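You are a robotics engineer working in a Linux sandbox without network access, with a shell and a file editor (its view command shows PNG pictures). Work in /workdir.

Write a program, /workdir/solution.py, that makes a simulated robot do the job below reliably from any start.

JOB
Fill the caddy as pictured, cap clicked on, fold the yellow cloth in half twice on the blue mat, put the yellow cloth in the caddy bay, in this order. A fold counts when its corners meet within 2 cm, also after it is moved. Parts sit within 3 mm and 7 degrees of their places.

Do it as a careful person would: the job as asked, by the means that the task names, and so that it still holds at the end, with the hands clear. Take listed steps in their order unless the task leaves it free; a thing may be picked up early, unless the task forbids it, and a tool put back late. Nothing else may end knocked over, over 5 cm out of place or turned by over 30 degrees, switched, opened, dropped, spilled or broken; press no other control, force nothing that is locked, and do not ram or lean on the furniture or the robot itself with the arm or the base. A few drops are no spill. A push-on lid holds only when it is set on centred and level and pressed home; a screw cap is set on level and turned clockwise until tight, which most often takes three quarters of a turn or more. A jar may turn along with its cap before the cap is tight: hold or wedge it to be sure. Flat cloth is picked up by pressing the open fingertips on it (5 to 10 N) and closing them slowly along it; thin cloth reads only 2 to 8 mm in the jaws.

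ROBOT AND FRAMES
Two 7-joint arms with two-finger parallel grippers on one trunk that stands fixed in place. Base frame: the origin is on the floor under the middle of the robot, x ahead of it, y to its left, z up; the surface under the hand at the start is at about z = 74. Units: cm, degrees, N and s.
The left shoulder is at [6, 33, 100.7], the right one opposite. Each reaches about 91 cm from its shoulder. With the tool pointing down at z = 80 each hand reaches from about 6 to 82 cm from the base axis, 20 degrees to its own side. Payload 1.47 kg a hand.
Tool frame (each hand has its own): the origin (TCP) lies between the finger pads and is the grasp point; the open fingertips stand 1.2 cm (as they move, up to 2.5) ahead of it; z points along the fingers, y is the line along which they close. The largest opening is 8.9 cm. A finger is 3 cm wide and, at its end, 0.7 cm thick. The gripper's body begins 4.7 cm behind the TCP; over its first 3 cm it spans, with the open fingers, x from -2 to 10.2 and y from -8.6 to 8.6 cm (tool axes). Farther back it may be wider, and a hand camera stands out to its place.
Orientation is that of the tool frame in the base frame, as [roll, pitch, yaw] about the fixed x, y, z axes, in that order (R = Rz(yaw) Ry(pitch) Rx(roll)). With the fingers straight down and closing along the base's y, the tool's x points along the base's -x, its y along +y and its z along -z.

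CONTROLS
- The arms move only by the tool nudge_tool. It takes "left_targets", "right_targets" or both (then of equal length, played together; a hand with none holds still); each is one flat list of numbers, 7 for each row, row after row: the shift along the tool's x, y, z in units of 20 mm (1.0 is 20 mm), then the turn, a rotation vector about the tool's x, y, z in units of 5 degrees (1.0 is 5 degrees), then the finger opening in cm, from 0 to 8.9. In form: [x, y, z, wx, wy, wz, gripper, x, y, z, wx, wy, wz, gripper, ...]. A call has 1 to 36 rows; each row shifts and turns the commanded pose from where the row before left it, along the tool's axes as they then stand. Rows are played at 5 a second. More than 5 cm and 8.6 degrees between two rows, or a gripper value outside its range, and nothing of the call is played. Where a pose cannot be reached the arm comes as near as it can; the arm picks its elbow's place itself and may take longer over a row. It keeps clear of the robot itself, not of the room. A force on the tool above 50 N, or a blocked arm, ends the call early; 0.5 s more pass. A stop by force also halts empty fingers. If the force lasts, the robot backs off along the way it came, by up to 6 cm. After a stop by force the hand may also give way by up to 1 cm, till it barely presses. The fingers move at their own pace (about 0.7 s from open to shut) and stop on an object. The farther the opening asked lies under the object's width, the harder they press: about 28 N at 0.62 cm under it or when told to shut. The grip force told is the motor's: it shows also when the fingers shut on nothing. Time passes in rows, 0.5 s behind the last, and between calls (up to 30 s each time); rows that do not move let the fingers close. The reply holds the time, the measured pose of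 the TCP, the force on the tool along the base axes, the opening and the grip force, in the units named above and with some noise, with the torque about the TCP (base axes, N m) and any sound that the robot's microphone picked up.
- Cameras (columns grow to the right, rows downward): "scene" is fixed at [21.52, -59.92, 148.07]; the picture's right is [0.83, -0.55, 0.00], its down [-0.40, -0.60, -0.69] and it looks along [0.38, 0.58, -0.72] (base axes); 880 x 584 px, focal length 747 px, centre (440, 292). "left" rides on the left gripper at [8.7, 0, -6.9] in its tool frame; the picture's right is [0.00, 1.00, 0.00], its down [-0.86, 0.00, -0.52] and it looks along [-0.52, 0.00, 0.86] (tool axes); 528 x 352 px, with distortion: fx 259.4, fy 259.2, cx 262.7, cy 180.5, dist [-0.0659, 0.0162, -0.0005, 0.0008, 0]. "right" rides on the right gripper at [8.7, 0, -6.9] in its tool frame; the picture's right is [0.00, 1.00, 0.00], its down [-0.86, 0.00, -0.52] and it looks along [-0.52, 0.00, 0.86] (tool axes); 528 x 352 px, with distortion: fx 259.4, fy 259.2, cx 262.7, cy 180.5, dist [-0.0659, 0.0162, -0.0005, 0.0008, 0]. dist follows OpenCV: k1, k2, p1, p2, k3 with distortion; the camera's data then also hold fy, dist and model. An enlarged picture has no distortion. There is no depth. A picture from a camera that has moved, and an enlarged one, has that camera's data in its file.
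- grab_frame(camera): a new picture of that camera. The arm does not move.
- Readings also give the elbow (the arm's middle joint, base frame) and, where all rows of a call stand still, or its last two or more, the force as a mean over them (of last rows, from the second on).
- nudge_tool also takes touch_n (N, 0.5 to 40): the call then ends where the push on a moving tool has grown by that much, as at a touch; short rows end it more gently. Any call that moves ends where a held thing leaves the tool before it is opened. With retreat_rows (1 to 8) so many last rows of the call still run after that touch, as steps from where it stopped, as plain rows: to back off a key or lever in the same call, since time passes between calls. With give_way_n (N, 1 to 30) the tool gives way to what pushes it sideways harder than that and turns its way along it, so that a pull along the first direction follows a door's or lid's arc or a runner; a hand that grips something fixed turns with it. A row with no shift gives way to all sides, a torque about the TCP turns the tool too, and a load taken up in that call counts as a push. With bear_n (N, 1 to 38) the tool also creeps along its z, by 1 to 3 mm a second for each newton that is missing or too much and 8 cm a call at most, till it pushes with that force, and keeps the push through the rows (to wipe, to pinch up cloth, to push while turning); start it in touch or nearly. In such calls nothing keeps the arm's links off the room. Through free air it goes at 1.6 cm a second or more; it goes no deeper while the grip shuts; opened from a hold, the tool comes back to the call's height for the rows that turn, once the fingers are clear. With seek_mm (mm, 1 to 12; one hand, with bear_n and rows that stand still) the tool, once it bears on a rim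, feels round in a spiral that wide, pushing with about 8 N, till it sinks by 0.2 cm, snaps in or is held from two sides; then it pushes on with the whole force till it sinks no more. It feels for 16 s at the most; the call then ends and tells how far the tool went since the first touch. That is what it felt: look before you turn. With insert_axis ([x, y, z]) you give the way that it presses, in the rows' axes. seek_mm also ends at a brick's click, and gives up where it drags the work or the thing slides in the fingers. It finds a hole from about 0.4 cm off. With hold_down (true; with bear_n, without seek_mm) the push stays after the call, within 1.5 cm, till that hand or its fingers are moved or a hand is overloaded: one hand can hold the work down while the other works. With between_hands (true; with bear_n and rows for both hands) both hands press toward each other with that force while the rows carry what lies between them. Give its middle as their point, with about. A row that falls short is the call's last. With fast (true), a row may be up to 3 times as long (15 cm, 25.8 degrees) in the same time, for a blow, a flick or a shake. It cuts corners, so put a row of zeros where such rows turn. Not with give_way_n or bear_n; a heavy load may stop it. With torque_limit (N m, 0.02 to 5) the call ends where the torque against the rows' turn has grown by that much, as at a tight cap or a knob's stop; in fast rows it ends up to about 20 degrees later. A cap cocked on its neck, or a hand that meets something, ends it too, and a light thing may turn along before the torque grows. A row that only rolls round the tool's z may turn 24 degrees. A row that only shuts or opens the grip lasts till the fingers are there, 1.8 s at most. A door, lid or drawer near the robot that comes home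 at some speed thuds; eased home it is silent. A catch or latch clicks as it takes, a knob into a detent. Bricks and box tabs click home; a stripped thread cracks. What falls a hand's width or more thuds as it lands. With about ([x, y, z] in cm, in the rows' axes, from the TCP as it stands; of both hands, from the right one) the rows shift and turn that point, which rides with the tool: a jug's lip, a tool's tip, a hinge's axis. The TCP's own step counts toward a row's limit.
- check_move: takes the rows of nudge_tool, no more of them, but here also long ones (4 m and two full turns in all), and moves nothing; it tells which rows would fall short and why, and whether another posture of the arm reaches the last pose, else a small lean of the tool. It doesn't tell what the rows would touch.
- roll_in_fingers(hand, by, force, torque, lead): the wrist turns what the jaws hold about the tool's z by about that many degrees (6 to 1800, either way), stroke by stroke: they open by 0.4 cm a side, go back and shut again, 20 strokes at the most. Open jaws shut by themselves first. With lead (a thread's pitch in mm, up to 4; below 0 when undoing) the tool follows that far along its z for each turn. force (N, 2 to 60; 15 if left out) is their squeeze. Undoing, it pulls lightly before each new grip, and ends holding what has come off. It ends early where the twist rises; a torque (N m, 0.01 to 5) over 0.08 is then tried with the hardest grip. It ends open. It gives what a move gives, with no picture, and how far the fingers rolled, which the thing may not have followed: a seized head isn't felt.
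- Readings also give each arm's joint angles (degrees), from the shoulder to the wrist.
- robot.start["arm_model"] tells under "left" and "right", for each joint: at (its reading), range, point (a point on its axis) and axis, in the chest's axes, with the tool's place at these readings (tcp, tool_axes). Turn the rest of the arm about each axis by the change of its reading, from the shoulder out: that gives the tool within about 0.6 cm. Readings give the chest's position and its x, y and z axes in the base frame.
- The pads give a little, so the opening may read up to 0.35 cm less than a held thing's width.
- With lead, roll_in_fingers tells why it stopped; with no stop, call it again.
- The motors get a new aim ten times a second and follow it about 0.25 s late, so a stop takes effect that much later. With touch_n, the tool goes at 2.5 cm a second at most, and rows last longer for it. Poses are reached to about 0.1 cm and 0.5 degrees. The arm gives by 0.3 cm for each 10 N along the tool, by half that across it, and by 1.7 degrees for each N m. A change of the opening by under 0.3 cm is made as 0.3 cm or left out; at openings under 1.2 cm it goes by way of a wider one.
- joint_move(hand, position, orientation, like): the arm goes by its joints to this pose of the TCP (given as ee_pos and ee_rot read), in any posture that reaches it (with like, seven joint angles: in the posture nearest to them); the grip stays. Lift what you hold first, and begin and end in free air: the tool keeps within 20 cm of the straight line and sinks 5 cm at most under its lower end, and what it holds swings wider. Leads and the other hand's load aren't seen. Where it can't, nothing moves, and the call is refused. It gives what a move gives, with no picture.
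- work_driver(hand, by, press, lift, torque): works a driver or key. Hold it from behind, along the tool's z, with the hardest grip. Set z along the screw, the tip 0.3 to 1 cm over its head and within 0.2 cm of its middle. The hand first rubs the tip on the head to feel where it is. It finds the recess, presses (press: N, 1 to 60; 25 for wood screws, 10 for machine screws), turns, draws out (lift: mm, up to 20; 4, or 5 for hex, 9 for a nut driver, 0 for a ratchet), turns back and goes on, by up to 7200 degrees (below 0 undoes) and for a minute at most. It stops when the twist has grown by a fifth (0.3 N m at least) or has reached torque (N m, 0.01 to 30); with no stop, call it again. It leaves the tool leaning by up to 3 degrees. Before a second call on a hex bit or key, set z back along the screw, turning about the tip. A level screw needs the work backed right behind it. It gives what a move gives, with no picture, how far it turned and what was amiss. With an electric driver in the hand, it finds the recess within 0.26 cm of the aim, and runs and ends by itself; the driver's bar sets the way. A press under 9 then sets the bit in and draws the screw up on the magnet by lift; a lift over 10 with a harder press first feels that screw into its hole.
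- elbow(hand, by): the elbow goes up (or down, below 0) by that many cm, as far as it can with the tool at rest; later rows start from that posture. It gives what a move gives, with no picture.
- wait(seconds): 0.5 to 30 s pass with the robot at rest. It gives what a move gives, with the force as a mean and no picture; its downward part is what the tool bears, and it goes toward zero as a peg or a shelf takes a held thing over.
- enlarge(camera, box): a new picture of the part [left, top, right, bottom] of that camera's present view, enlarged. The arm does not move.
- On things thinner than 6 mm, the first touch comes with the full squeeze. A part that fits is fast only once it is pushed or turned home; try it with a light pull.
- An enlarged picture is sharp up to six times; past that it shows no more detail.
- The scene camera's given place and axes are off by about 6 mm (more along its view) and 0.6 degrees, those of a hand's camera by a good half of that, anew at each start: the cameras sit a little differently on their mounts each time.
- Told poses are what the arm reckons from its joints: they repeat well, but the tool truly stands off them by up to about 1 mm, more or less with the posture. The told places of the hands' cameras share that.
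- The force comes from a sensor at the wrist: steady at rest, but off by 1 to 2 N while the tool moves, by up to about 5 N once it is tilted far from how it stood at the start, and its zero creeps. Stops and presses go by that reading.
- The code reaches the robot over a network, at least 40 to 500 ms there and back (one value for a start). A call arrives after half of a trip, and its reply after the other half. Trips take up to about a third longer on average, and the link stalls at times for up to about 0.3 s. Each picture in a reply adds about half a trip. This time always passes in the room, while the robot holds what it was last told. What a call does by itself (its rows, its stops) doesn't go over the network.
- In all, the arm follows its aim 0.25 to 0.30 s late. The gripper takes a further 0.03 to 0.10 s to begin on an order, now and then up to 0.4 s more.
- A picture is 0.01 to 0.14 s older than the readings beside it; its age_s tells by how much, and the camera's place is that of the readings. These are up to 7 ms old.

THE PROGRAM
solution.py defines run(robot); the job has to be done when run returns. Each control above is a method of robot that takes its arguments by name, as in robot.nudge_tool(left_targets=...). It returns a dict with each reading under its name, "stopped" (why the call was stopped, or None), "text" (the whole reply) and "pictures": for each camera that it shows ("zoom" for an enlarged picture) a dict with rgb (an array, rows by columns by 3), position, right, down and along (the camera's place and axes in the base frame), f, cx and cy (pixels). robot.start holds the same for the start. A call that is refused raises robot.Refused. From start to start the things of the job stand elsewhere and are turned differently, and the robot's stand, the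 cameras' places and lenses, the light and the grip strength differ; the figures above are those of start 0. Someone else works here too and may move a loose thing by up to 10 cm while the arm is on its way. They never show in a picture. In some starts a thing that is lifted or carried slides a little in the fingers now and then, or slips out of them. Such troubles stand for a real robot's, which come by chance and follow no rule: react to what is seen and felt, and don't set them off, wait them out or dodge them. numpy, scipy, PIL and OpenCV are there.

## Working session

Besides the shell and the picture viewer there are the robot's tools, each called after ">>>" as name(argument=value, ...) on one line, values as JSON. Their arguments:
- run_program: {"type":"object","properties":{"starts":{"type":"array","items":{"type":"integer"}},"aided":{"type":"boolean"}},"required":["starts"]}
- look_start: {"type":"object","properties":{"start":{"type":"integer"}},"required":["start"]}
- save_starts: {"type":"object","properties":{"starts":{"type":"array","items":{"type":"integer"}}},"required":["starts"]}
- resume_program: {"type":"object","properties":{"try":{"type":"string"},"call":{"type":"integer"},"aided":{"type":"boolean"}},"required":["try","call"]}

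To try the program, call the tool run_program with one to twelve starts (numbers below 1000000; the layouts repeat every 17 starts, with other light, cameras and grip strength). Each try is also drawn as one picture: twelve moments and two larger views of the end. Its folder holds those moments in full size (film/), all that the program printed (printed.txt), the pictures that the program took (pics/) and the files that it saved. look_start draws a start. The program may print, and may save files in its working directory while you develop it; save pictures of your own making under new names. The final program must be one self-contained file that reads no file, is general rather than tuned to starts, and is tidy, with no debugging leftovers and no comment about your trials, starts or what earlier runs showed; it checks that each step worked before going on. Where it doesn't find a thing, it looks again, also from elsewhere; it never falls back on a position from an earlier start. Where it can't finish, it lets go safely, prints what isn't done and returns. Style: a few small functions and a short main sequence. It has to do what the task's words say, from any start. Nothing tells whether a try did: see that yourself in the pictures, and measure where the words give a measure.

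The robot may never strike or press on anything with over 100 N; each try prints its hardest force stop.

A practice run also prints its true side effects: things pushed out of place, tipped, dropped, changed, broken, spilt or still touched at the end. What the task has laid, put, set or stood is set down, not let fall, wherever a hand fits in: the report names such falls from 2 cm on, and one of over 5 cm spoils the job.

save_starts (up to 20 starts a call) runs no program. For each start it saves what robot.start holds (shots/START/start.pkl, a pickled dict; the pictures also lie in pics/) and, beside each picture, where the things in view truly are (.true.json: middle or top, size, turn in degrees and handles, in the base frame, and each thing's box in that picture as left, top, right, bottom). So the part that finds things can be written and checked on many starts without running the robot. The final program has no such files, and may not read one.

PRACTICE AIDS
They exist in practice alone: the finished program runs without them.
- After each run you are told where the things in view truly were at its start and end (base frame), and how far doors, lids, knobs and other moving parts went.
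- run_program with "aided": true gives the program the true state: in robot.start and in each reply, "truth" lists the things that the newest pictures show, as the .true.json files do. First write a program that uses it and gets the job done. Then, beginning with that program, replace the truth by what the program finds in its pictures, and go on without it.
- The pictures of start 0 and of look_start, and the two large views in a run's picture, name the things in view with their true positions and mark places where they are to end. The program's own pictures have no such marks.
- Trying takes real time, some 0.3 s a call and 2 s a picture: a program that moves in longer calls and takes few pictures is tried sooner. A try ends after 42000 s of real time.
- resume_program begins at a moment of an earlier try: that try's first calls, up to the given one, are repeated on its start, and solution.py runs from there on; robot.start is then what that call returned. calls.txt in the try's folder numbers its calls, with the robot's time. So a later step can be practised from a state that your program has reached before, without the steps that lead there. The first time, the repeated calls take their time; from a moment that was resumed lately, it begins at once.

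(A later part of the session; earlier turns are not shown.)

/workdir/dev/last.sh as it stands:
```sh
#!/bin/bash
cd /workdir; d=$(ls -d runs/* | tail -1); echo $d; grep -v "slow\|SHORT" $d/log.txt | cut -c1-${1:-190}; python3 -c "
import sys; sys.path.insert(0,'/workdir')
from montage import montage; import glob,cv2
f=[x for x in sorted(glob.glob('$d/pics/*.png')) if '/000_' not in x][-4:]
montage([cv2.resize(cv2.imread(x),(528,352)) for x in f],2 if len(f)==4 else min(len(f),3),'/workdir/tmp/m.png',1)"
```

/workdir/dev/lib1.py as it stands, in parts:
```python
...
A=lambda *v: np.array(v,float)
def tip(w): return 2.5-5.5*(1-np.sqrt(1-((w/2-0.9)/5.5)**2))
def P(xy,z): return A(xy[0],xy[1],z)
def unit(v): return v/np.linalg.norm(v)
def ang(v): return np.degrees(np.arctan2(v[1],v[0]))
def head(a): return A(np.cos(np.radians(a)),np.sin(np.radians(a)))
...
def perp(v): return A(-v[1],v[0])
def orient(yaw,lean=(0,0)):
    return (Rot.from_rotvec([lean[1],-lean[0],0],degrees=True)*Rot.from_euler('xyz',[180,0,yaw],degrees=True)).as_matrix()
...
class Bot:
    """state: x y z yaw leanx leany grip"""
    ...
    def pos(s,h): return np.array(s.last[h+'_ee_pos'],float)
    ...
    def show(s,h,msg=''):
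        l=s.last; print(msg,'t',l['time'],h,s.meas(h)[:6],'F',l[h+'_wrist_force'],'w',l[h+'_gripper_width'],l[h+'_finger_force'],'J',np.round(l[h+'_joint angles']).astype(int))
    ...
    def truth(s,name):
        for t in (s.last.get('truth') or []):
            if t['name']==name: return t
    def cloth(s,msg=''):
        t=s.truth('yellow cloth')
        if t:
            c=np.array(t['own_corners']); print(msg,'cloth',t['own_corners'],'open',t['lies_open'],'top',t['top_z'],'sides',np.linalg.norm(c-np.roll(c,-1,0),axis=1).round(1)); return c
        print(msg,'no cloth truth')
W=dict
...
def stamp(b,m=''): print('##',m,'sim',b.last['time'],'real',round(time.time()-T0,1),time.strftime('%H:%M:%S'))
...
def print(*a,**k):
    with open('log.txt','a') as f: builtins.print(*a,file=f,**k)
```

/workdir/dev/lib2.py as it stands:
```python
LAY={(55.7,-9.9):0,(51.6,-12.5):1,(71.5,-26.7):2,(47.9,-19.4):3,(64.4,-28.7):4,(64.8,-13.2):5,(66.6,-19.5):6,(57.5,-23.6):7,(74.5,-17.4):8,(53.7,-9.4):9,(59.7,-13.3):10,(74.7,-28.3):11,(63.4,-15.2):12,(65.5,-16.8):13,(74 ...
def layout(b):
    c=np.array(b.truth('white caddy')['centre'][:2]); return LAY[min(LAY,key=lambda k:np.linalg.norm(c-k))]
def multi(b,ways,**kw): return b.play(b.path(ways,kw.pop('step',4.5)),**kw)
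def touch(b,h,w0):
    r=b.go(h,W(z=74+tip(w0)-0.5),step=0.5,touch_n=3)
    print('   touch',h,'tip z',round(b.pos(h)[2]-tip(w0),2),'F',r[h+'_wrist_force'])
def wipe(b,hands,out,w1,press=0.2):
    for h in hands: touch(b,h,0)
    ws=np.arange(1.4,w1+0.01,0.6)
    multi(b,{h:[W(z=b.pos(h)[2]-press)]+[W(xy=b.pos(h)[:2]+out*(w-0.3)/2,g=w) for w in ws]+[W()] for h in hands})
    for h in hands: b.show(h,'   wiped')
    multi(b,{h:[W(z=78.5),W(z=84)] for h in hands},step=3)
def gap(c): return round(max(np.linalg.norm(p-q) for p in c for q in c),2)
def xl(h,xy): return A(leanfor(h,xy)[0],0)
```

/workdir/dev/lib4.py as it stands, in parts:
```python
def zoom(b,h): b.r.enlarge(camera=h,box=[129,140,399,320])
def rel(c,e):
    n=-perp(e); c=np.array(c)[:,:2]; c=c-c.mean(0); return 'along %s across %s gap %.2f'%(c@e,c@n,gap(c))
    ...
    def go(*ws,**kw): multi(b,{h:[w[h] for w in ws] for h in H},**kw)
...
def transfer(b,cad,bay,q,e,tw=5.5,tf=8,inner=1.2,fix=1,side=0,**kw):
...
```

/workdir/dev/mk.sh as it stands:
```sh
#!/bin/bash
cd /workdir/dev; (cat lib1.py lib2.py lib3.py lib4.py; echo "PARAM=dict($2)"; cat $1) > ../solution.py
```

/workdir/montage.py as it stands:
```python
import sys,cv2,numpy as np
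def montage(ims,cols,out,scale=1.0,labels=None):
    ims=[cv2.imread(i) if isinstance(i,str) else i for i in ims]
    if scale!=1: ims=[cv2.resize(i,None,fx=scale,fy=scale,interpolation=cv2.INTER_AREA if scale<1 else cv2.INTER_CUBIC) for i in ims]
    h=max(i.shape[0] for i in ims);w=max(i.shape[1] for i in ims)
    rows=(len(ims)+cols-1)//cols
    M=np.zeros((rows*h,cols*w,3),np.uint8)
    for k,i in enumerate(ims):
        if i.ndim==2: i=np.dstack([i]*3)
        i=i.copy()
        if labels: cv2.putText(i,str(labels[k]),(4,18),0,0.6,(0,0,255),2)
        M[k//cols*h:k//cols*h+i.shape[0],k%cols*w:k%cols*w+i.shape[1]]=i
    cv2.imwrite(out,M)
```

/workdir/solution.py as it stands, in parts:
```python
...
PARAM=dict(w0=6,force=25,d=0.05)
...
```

```bash
/workdir/dev/last.sh
```

```text
runs/023_start16
##  sim 101.5 real 8.2 15:15:08
 cloth [[55.4, 38.5, 74.8], [56.5, 9.3, 74.3], [56.1, 8.8, 74.2], [55.1, 38.0, 74.2]] open 0.52 top 75.3 sides [29.2  0.6 29.2  0.8]
PARAM {'w0': 6, 'force': 25, 'd': 0.05}
8 14 every row is in reach
   bear 2.0s t 109.7 left [54.16 23.44 75.98  2.22 -7.18 -0.58] F [0.5, 0.4, 11.8] w 6.28 4.3 J [ 12  27  -1 116   4  43  10]
   bear 2.0s t 109.7 right [ 42.93  23.67  76.4  181.9   14.67   1.27] F [0.2, 1.3, 14.0] w 6.21 4.3 J [ 42  53  26  80 -44  50 -97]
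   shut 4.1s t 113.8 left [54.37 23.51 76.95  2.3  -6.69 -0.27] F [-4.1, 3.6, 30.2] w 0.44 24.1 J [ 12  26  -2 116   3  44  10]
   shut 4.1s t 113.8 right [ 42.95  23.81  77.03 182.03  14.56   1.49] F [-1.7, -2.5, 23.8] w 0.44 23.4 J [ 41  52  26  79 -43  50 -97]
pinched cloth [[56.5, 35.5, 74.8], [56.1, 12.0, 74.3], [55.8, 11.1, 74.2], [56.2, 35.1, 74.2]] open 0.41 top 77.0 sides [23.5  1.  24.   0.8]
MOVED [-3.04  2.71  2.31 -2.94] widths 0.44 0.44 lengths [11.91 11.56 12.45 11.52]
unloaded [(0.39, 23.8, [-0.1, 0.8, 4.2]), (0.39, 24.0, [0.5, 2.1, 8.0])]
hanging cloth [[56.3, 10.1, 78.1], [56.5, 3.2, 78.7], [53.8, 4.8, 76.4], [55.3, 8.2, 77.8]] open 0.09 top 92.4 sides [6.9 3.9 4.  2.2]
hang [(0.39, [0.0, 0.3, 0.0]), (0.39, [-0.1, 0.3, -0.1])]
laid cloth [[56.0, 14.2, 74.2], [55.7, 12.4, 74.2], [53.4, 11.2, 74.2], [54.7, 13.4, 74.4]] open 0.22 top 78.2 sides [1.8 2.6 2.6 1.5]
LAID2 along [-1.36  0.43  1.54 -0.61] across [-1.1  -0.74  1.61  0.23] gap 3.97
FOLD2 cloth [[56.0, 14.2, 74.2], [55.7, 12.5, 74.2], [53.5, 11.2, 74.2], [54.7, 13.4, 74.4]] open 0.27 top 76.3 sides [1.7 2.6 2.5 1.5]
GAPS2 along [-1.34  0.35  1.57 -0.58] across [-1.07 -0.71  1.53  0.25] gap 3.91 q [48.35 24.1 ] [[42.0, 12.6, 75.1], [55.7, 12.5, 74.2], [56.4, 27.4, 74.3], [41.8, 27.9, 75.0]]
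## fold2 sim 129.1 real 229.8 15:18:49
```

View /workdir/tmp/m.png

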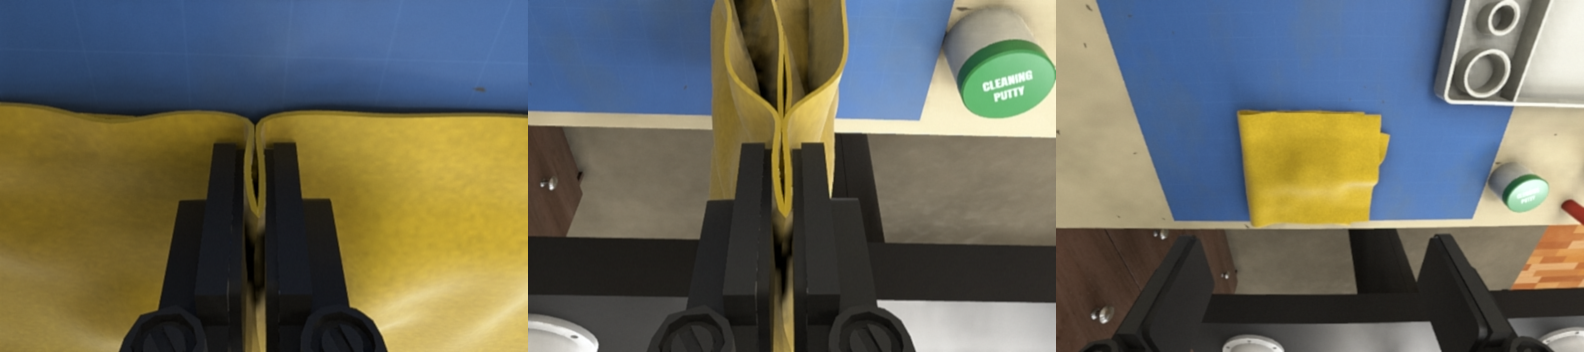

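```bash
cd /workdir; tail -5 runs/023_start16/calls.txt; cd dev; cat > e16.py <<'EOF'
def run(robot):
    b=Bot(robot); stamp(b); b.go('left',W()); cad=b.truth('white caddy'); bay=b.truth('caddy bay'); print('PARAM',PARAM)
    e=-head(92.1); print(rel(b.cloth(),e))
    transfer(b,cad,bay,A(49.2,25.0),e,**PARAM)
EOF
./mk.sh e16.py ""
```

```text
47 122.2 s nudge_tool
48 125.7 s nudge_tool
49 127.8 s nudge_tool
50 129.1 s nudge_tool
51 129.2 s grab_frame
```

>>> resume_program(try="023_start16", call=50, aided=true)

```text
start 16: the program ran to its end; ended at 158 s after 12 calls; force stops 0; side effects: none; picture: runs/024_start16/film.png
truly, at the start (base frame, cm): white caddy middle [67.2, -6.1, 75.4], turned -1.0 degrees; screen spray middle [49.5, -29.3, 79.3], turned -112.0 degrees; dust brush middle [43.5, -14.9, 78.4], turned -113.0 degrees; swab tube middle [49.6, -15.7, 78.0], turned 63.0 degrees; cleaning putty pot middle [47.7, -4.4, 76.1], turned -67.0 degrees; spray cap middle [64.8, -27.1, 75.4], turned 135.0 degrees; yellow cloth middle [61.5, 50.0, 75.7], its own corners [[63.6, 56.7, 74.1], [58.1, 50.5, 74.1], [56.8, 38.8, 74.3], [72.3, 53.2, 74.1]], 26% lying open; blue mat top [60.2, 18.5, 74.1], turned -90.0 degrees; caddy bay top [67.1, -9.6, 74.5], turned -1.0 degrees; white charging lead middle [52.6, -36.5, 74.2]; caddy leaflet middle [89.8, 16.5, 87.3], turned -90.0 degrees; wide white plug middle [64.0, -33.8, 74.4], turned -90.0 degrees; slim white plug middle [64.0, -39.2, 74.4], turned -90.0 degrees; black charging lead middle [52.6, -47.5, 74.2]
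truly, at the end (base frame, cm): white caddy middle [67.2, -6.1, 75.4], turned -1.0 degrees; screen spray middle [49.5, -29.3, 79.3], turned -112.0 degrees; dust brush middle [43.5, -14.9, 78.4], turned -113.0 degrees; swab tube middle [49.6, -15.7, 78.0], turned 63.0 degrees; cleaning putty pot middle [47.7, -4.4, 76.1], turned -67.0 degrees; spray cap middle [64.8, -27.1, 75.4], turned 135.0 degrees; yellow cloth middle [67.3, -8.5, 75.3], its own corners [[58.8, -12.8, 74.5], [59.6, -15.1, 74.5], [58.2, -12.9, 74.7], [58.9, -11.4, 74.9]], 25% lying open; blue mat top [60.2, 18.5, 74.1], turned -90.0 degrees; caddy bay top [67.1, -9.6, 74.5], turned -1.0 degrees; wide white plug middle [64.0, -33.8, 74.4], turned -90.0 degrees; blue cased phone middle [78.2, -35.1, 78.9], turned -90.0 degrees; slim white plug middle [64.0, -39.2, 74.4], turned -90.0 degrees; white charging lead middle [52.6, -36.5, 74.2]; marker pen middle [24.0, 68.6, 86.9], turned 5.0 degrees; red cased phone middle [78.2, -45.5, 78.9], turned -90.0 degrees; wide black plug middle [64.0, -44.8, 74.4], turned -90.0 degrees
```

```bash
/workdir/dev/last.sh
```

```text
runs/024_start16
##  sim 129.1 real 234.9 15:25:45
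PARAM {}
 cloth [[56.0, 14.2, 74.2], [55.7, 12.5, 74.2], [53.5, 11.2, 74.2], [54.7, 13.4, 74.4]] open 0.27 top 76.3 sides [1.7 2.6 2.5 1.5]
along [-1.34  0.35  1.57 -0.58] across [-1.07 -0.71  1.53  0.25] gap 3.91
   bear t 139.8 right [48.67 26.57 76.99  1.94 19.88  0.86] F [-1.5, 0.1, 5.6] w 5.57 1.5 J [ 55  60   6  62 -28  50  72]
pressed cloth [[56.0, 14.2, 74.2], [55.7, 12.4, 74.2], [53.4, 11.2, 74.2], [54.7, 13.4, 74.4]] open 0.27 top 76.6 sides [1.8 2.6 2.6 1.5]
   shut t 142.1 right [48.75 24.41 77.24  2.05 19.88  1.  ] F [0.2, 1.6, 3.6] w 0.64 3.5 J [ 54  55   6  71 -29  46  73]
pinched cloth [[56.5, 15.0, 74.2], [56.4, 13.1, 74.2], [54.3, 11.9, 74.2], [55.3, 14.2, 74.4]] open 0.24 top 77.8 sides [1.9 2.4 2.5 1.5]
MOVED [-0.78 -0.67 -0.67 -0.78] along [-1.42  0.48  1.6  -0.66] across [-0.93 -0.76  1.38  0.3 ] gap 3.80
hanging cloth [[53.6, 23.2, 85.5], [55.9, 19.7, 87.9], [52.8, 19.7, 85.8], [52.4, 20.8, 86.0]] open 0.1 top 102.6 sides [4.8 3.7 1.2 2.7]
   hang t 145.6 right [ 49.32  19.98 102.54   2.1   19.79   0.73] F [0.2, 0.5, -0.1] w 0.32 24.1 J [ 50  34   8  65 -22  71  60]
over cloth [[55.4, -9.6, 74.1], [51.5, -11.2, 74.8], [51.9, -8.1, 74.1], [52.8, -7.8, 74.1]] open 0.11 top 91.1 sides [4.3 3.2 0.9 3.2]
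laid cloth [[59.3, -12.7, 74.5], [60.3, -15.0, 74.5], [58.7, -12.8, 74.7], [59.4, -11.3, 75.0]] open 0.23 top 78.5 sides [2.5 2.7 1.7 1.5]
LAID3 along [ 0.13 -0.93  0.73  0.07] across [ 0.25 -2.02  0.13  1.65] gap 3.81
BAY cloth [[58.8, -12.8, 74.5], [59.6, -15.1, 74.5], [58.2, -12.9, 74.7], [58.9, -11.4, 74.9]] open 0.25 top 77.8 sides [2.4 2.6 1.7 1.5]
GAPS3 along [ 0.08 -0.78  0.68  0.02] across [ 0.25 -2.03  0.13  1.65] gap 3.77 [[58.2, -12.9, 74.7], [73.0, -16.5, 74.5], [76.0, -4.3, 75.4], [61.4, -1.3, 75.3]]
## bay sim 158.2 real 494.8 15:30:05
```

View /workdir/tmp/m.png

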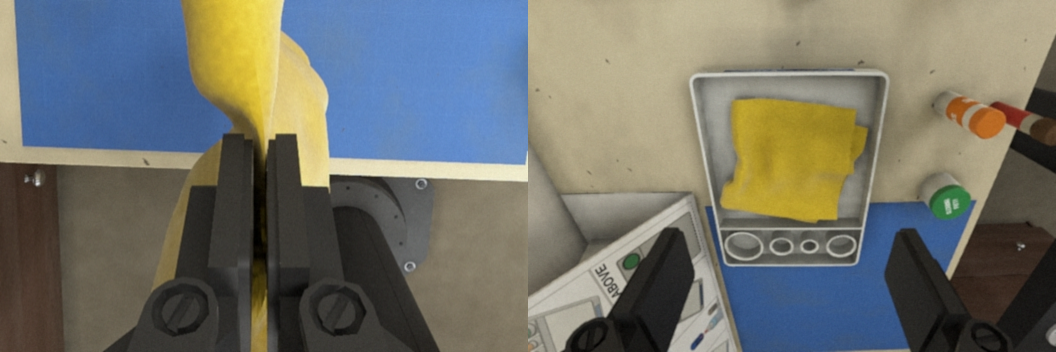

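```bash
cd /workdir/dev; cat > e17.py <<'EOF'
def tips(q,u,w,th,z):
    "TCP and lean for the inner pad edge at q (height z); u points from the edge into the cloth"
    lean=u*th; zt=orient(0,lean)[:,2]; yt=A(*(u*np.cos(np.radians(th))),np.sin(np.radians(th)))
    return P(q,z)-yt*w/2-zt*tip(w),lean
def doze(b,h,q,u,yaw,thick,w0=4.0,force=10,extra=1.0):
    th=lambda w: np.degrees(np.arctan(thick/(w+0.7)))+extra
    p,l=tips(q,u,w0,th(w0),74.1+thick)
    b.go(h,W(p=p+A(0,0,6),lean=l,yaw=yaw,g=w0),W(p=p+A(0,0,1)),W(p=p+A(0,0,0.1)))
    b.go(h,*[W()]*4,bear_n=force); b.show(h,'   bear'); dz=b.pos(h)[2]-p[2]; print('dz',dz); zoom(b,h)
    ways=[]
    for w in np.r_[np.arange(w0-0.5,1.2,-0.5),0]:
        p,l=tips(q,u,max(w,0.8),th(max(w,1.2)),74.1+thick); ways.append(W(p=p+A(0,0,dz-0.03*force),lean=l,g=w))
    b.go(h,*ways,W(),W()); b.show(h,'   shut'); b.cloth(); zoom(b,h)
def run(robot):
    b=Bot(robot); stamp(b); b.go('left',W()); print('PARAM',PARAM); c=b.cloth()[:,:2]
    l=(c[0]+c[3])/2; r=(c[1]+c[2])/2; e=unit(l-r); n=-perp(e)
    doze(b,'left',l-n*2-e*2.8,-e,ang(n),0.26,**PARAM); p=b.pos('left')
    b.go('left',W(z=p[2]+6),step=2); b.cloth('up'); b.show('left'); zoom(b,'left')
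    b.go('left',W(z=p[2]+0.5),W(g=2),W(g=4),W(z=p[2]+5),step=2); b.cloth('down'); zoom(b,'left')
EOF
./mk.sh e17.py ""
```

```text
(no output)
```

>>> resume_program(try="014_start16", call=36, aided=true)

```text
start 16: the program ran to its end; ended at 115 s after 10 calls; force stops 0; side effects: none; picture: runs/025_start16/film.png
truly, at the start (base frame, cm): white caddy middle [67.2, -6.1, 75.4], turned -1.0 degrees; screen spray middle [49.5, -29.3, 79.3], turned -112.0 degrees; dust brush middle [43.5, -14.9, 78.4], turned -113.0 degrees; swab tube middle [49.6, -15.7, 78.0], turned 63.0 degrees; cleaning putty pot middle [47.7, -4.4, 76.1], turned -67.0 degrees; spray cap middle [64.8, -27.1, 75.4], turned 135.0 degrees; yellow cloth middle [61.5, 50.0, 75.7], its own corners [[63.6, 56.7, 74.1], [58.1, 50.5, 74.1], [56.8, 38.8, 74.3], [72.3, 53.2, 74.1]], 26% lying open; blue mat top [60.2, 18.5, 74.1], turned -90.0 degrees; caddy bay top [67.1, -9.6, 74.5], turned -1.0 degrees; white charging lead middle [52.6, -36.5, 74.2]; caddy leaflet middle [89.8, 16.5, 87.3], turned -90.0 degrees; wide white plug middle [64.0, -33.8, 74.4], turned -90.0 degrees; slim white plug middle [64.0, -39.2, 74.4], turned -90.0 degrees; black charging lead middle [52.6, -47.5, 74.2]
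truly, at the end (base frame, cm): white caddy middle [67.2, -6.1, 75.4], turned -1.0 degrees; screen spray middle [49.5, -29.3, 79.3], turned -112.0 degrees; dust brush middle [43.5, -14.9, 78.4], turned -113.0 degrees; swab tube middle [49.6, -15.7, 78.0], turned 63.0 degrees; cleaning putty pot middle [47.7, -4.4, 76.1], turned -67.0 degrees; spray cap middle [64.8, -27.1, 75.4], turned 135.0 degrees; yellow cloth middle [49.0, 24.4, 74.4], its own corners [[55.6, 37.0, 75.1], [57.0, 10.9, 74.2], [56.5, 10.0, 74.2], [55.4, 38.8, 74.3]], 50% lying open; blue mat top [60.2, 18.5, 74.1], turned -90.0 degrees; caddy bay top [67.1, -9.6, 74.5], turned -1.0 degrees; caddy leaflet middle [89.8, 16.5, 87.3], turned -90.0 degrees; marker pen middle [24.0, 68.6, 86.9], turned 5.0 degrees; white charging lead middle [52.6, -36.5, 74.2]
```

```bash
/workdir/dev/last.sh
```

```text
runs/025_start16
##  sim 101.5 real 5.3 15:34:11
PARAM {}
 cloth [[55.4, 38.5, 74.8], [56.5, 9.3, 74.3], [56.1, 8.8, 74.2], [55.1, 38.0, 74.2]] open 0.52 top 75.3 sides [29.2  0.6 29.2  0.8]
   bear t 107.2 left [53.31 37.49 76.57  2.1   0.25 -4.19] F [-3.5, 0.2, 11.0] w 4.05 1.9 J [  0  21  -6 127  12  33 -14]
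dz -0.027260363037100888
   shut t 109.7 left [53.38 38.37 76.7   2.68  0.64 -7.28] F [-6.4, 28.8, 13.4] w 1.89 22.3 J [ -4  21  -5 126  16  34 -19]
 cloth [[55.7, 39.1, 74.7], [56.9, 10.5, 74.3], [56.5, 9.9, 74.2], [55.4, 39.0, 74.2]] open 0.5 top 75.4 sides [28.6  0.7 29.1  0.6]
up cloth [[55.4, 36.1, 79.9], [57.0, 10.9, 74.2], [56.5, 10.0, 74.2], [55.5, 38.7, 74.6]] open 0.49 top 80.7 sides [25.9  1.  28.7  5.9]
 t 111.8 left [53.23 36.27 81.89  2.22  0.14 -8.7 ] F [0.0, 0.0, 0.1] w 0.23 9.8 J [ -2  14  -4 126  15  42 -16]
down cloth [[55.6, 37.0, 75.1], [57.0, 10.9, 74.2], [56.5, 10.0, 74.2], [55.4, 38.8, 74.3]] open 0.5 top 76.4 sides [26.2  1.  28.8  2. ]
```

View /workdir/tmp/m.png

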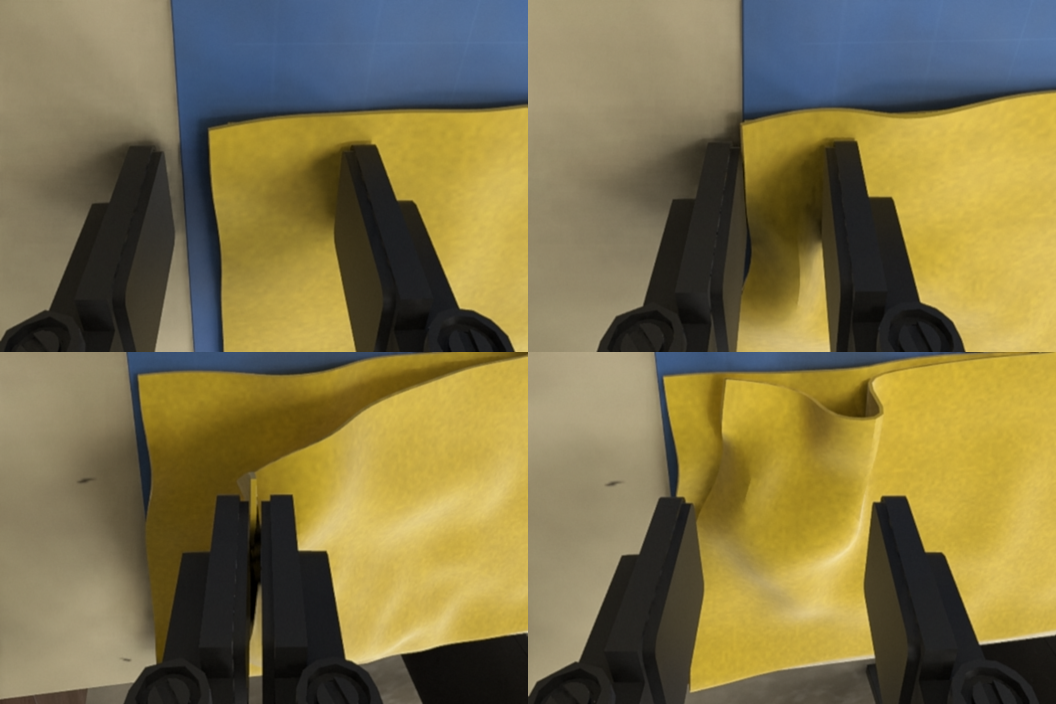

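```bash
cd /workdir; ls; ls dev; ls runs | tail -30; wc -l dev/*.py; cat dev/mk.sh dev/last.sh
```

```text
dev
montage.py
pics
runs
shots
solution.py
start0
tmp
e1.py
e10.py
e11.py
e12.py
e13.py
e14.py
e15.py
e16.py
e17.py
e2.py
e3.py
e4.py
e5.py
e6.py
e7.py
e8.py
e9.py
kin.py
last.sh
lib0.py
lib1.py
lib2.py
lib3.py
lib4.py
mk.sh
mon.py
vis.py
013_start8
013_start9
014_start0
014_start10
014_start14
014_start16
014_start2
014_start3
014_start8
014_start9
015_start8
016_start16
017_start16
018_start16
019_start16
020_start16
021_start16
022_start0
022_start10
022_start12
022_start14
022_start16
022_start2
022_start3
022_start5
022_start8
022_start9
023_start16
024_start16
025_start16
   15 dev/e1.py
   10 dev/e10.py
   17 dev/e11.py
   29 dev/e12.py
    5 dev/e13.py
   12 dev/e14.py
   10 dev/e15.py
    4 dev/e16.py
   19 dev/e17.py
   18 dev/e2.py
   27 dev/e3.py
   17 dev/e4.py
   27 dev/e5.py
   17 dev/e6.py
   17 dev/e7.py
   50 dev/e8.py
   65 dev/e9.py
   20 dev/kin.py
   85 dev/lib0.py
  100 dev/lib1.py
   15 dev/lib2.py
   77 dev/lib3.py
   50 dev/lib4.py
   10 dev/mon.py
   22 dev/vis.py
  738 total
#!/bin/bash
cd /workdir/dev; (cat lib1.py lib2.py lib3.py lib4.py; echo "PARAM=dict($2)"; cat $1) > ../solution.py
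#!/bin/bash
cd /workdir; d=$(ls -d runs/* | tail -1); echo $d; grep -v "slow\|SHORT" $d/log.txt | cut -c1-${1:-190}; python3 -c "
import sys; sys.path.insert(0,'/workdir')
from montage import montage; import glob,cv2
f=[x for x in sorted(glob.glob('$d/pics/*.png')) if '/000_' not in x][-4:]
montage([cv2.resize(cv2.imread(x),(528,352)) for x in f],2 if len(f)==4 else min(len(f),3),'/workdir/tmp/m.png',1)"
```

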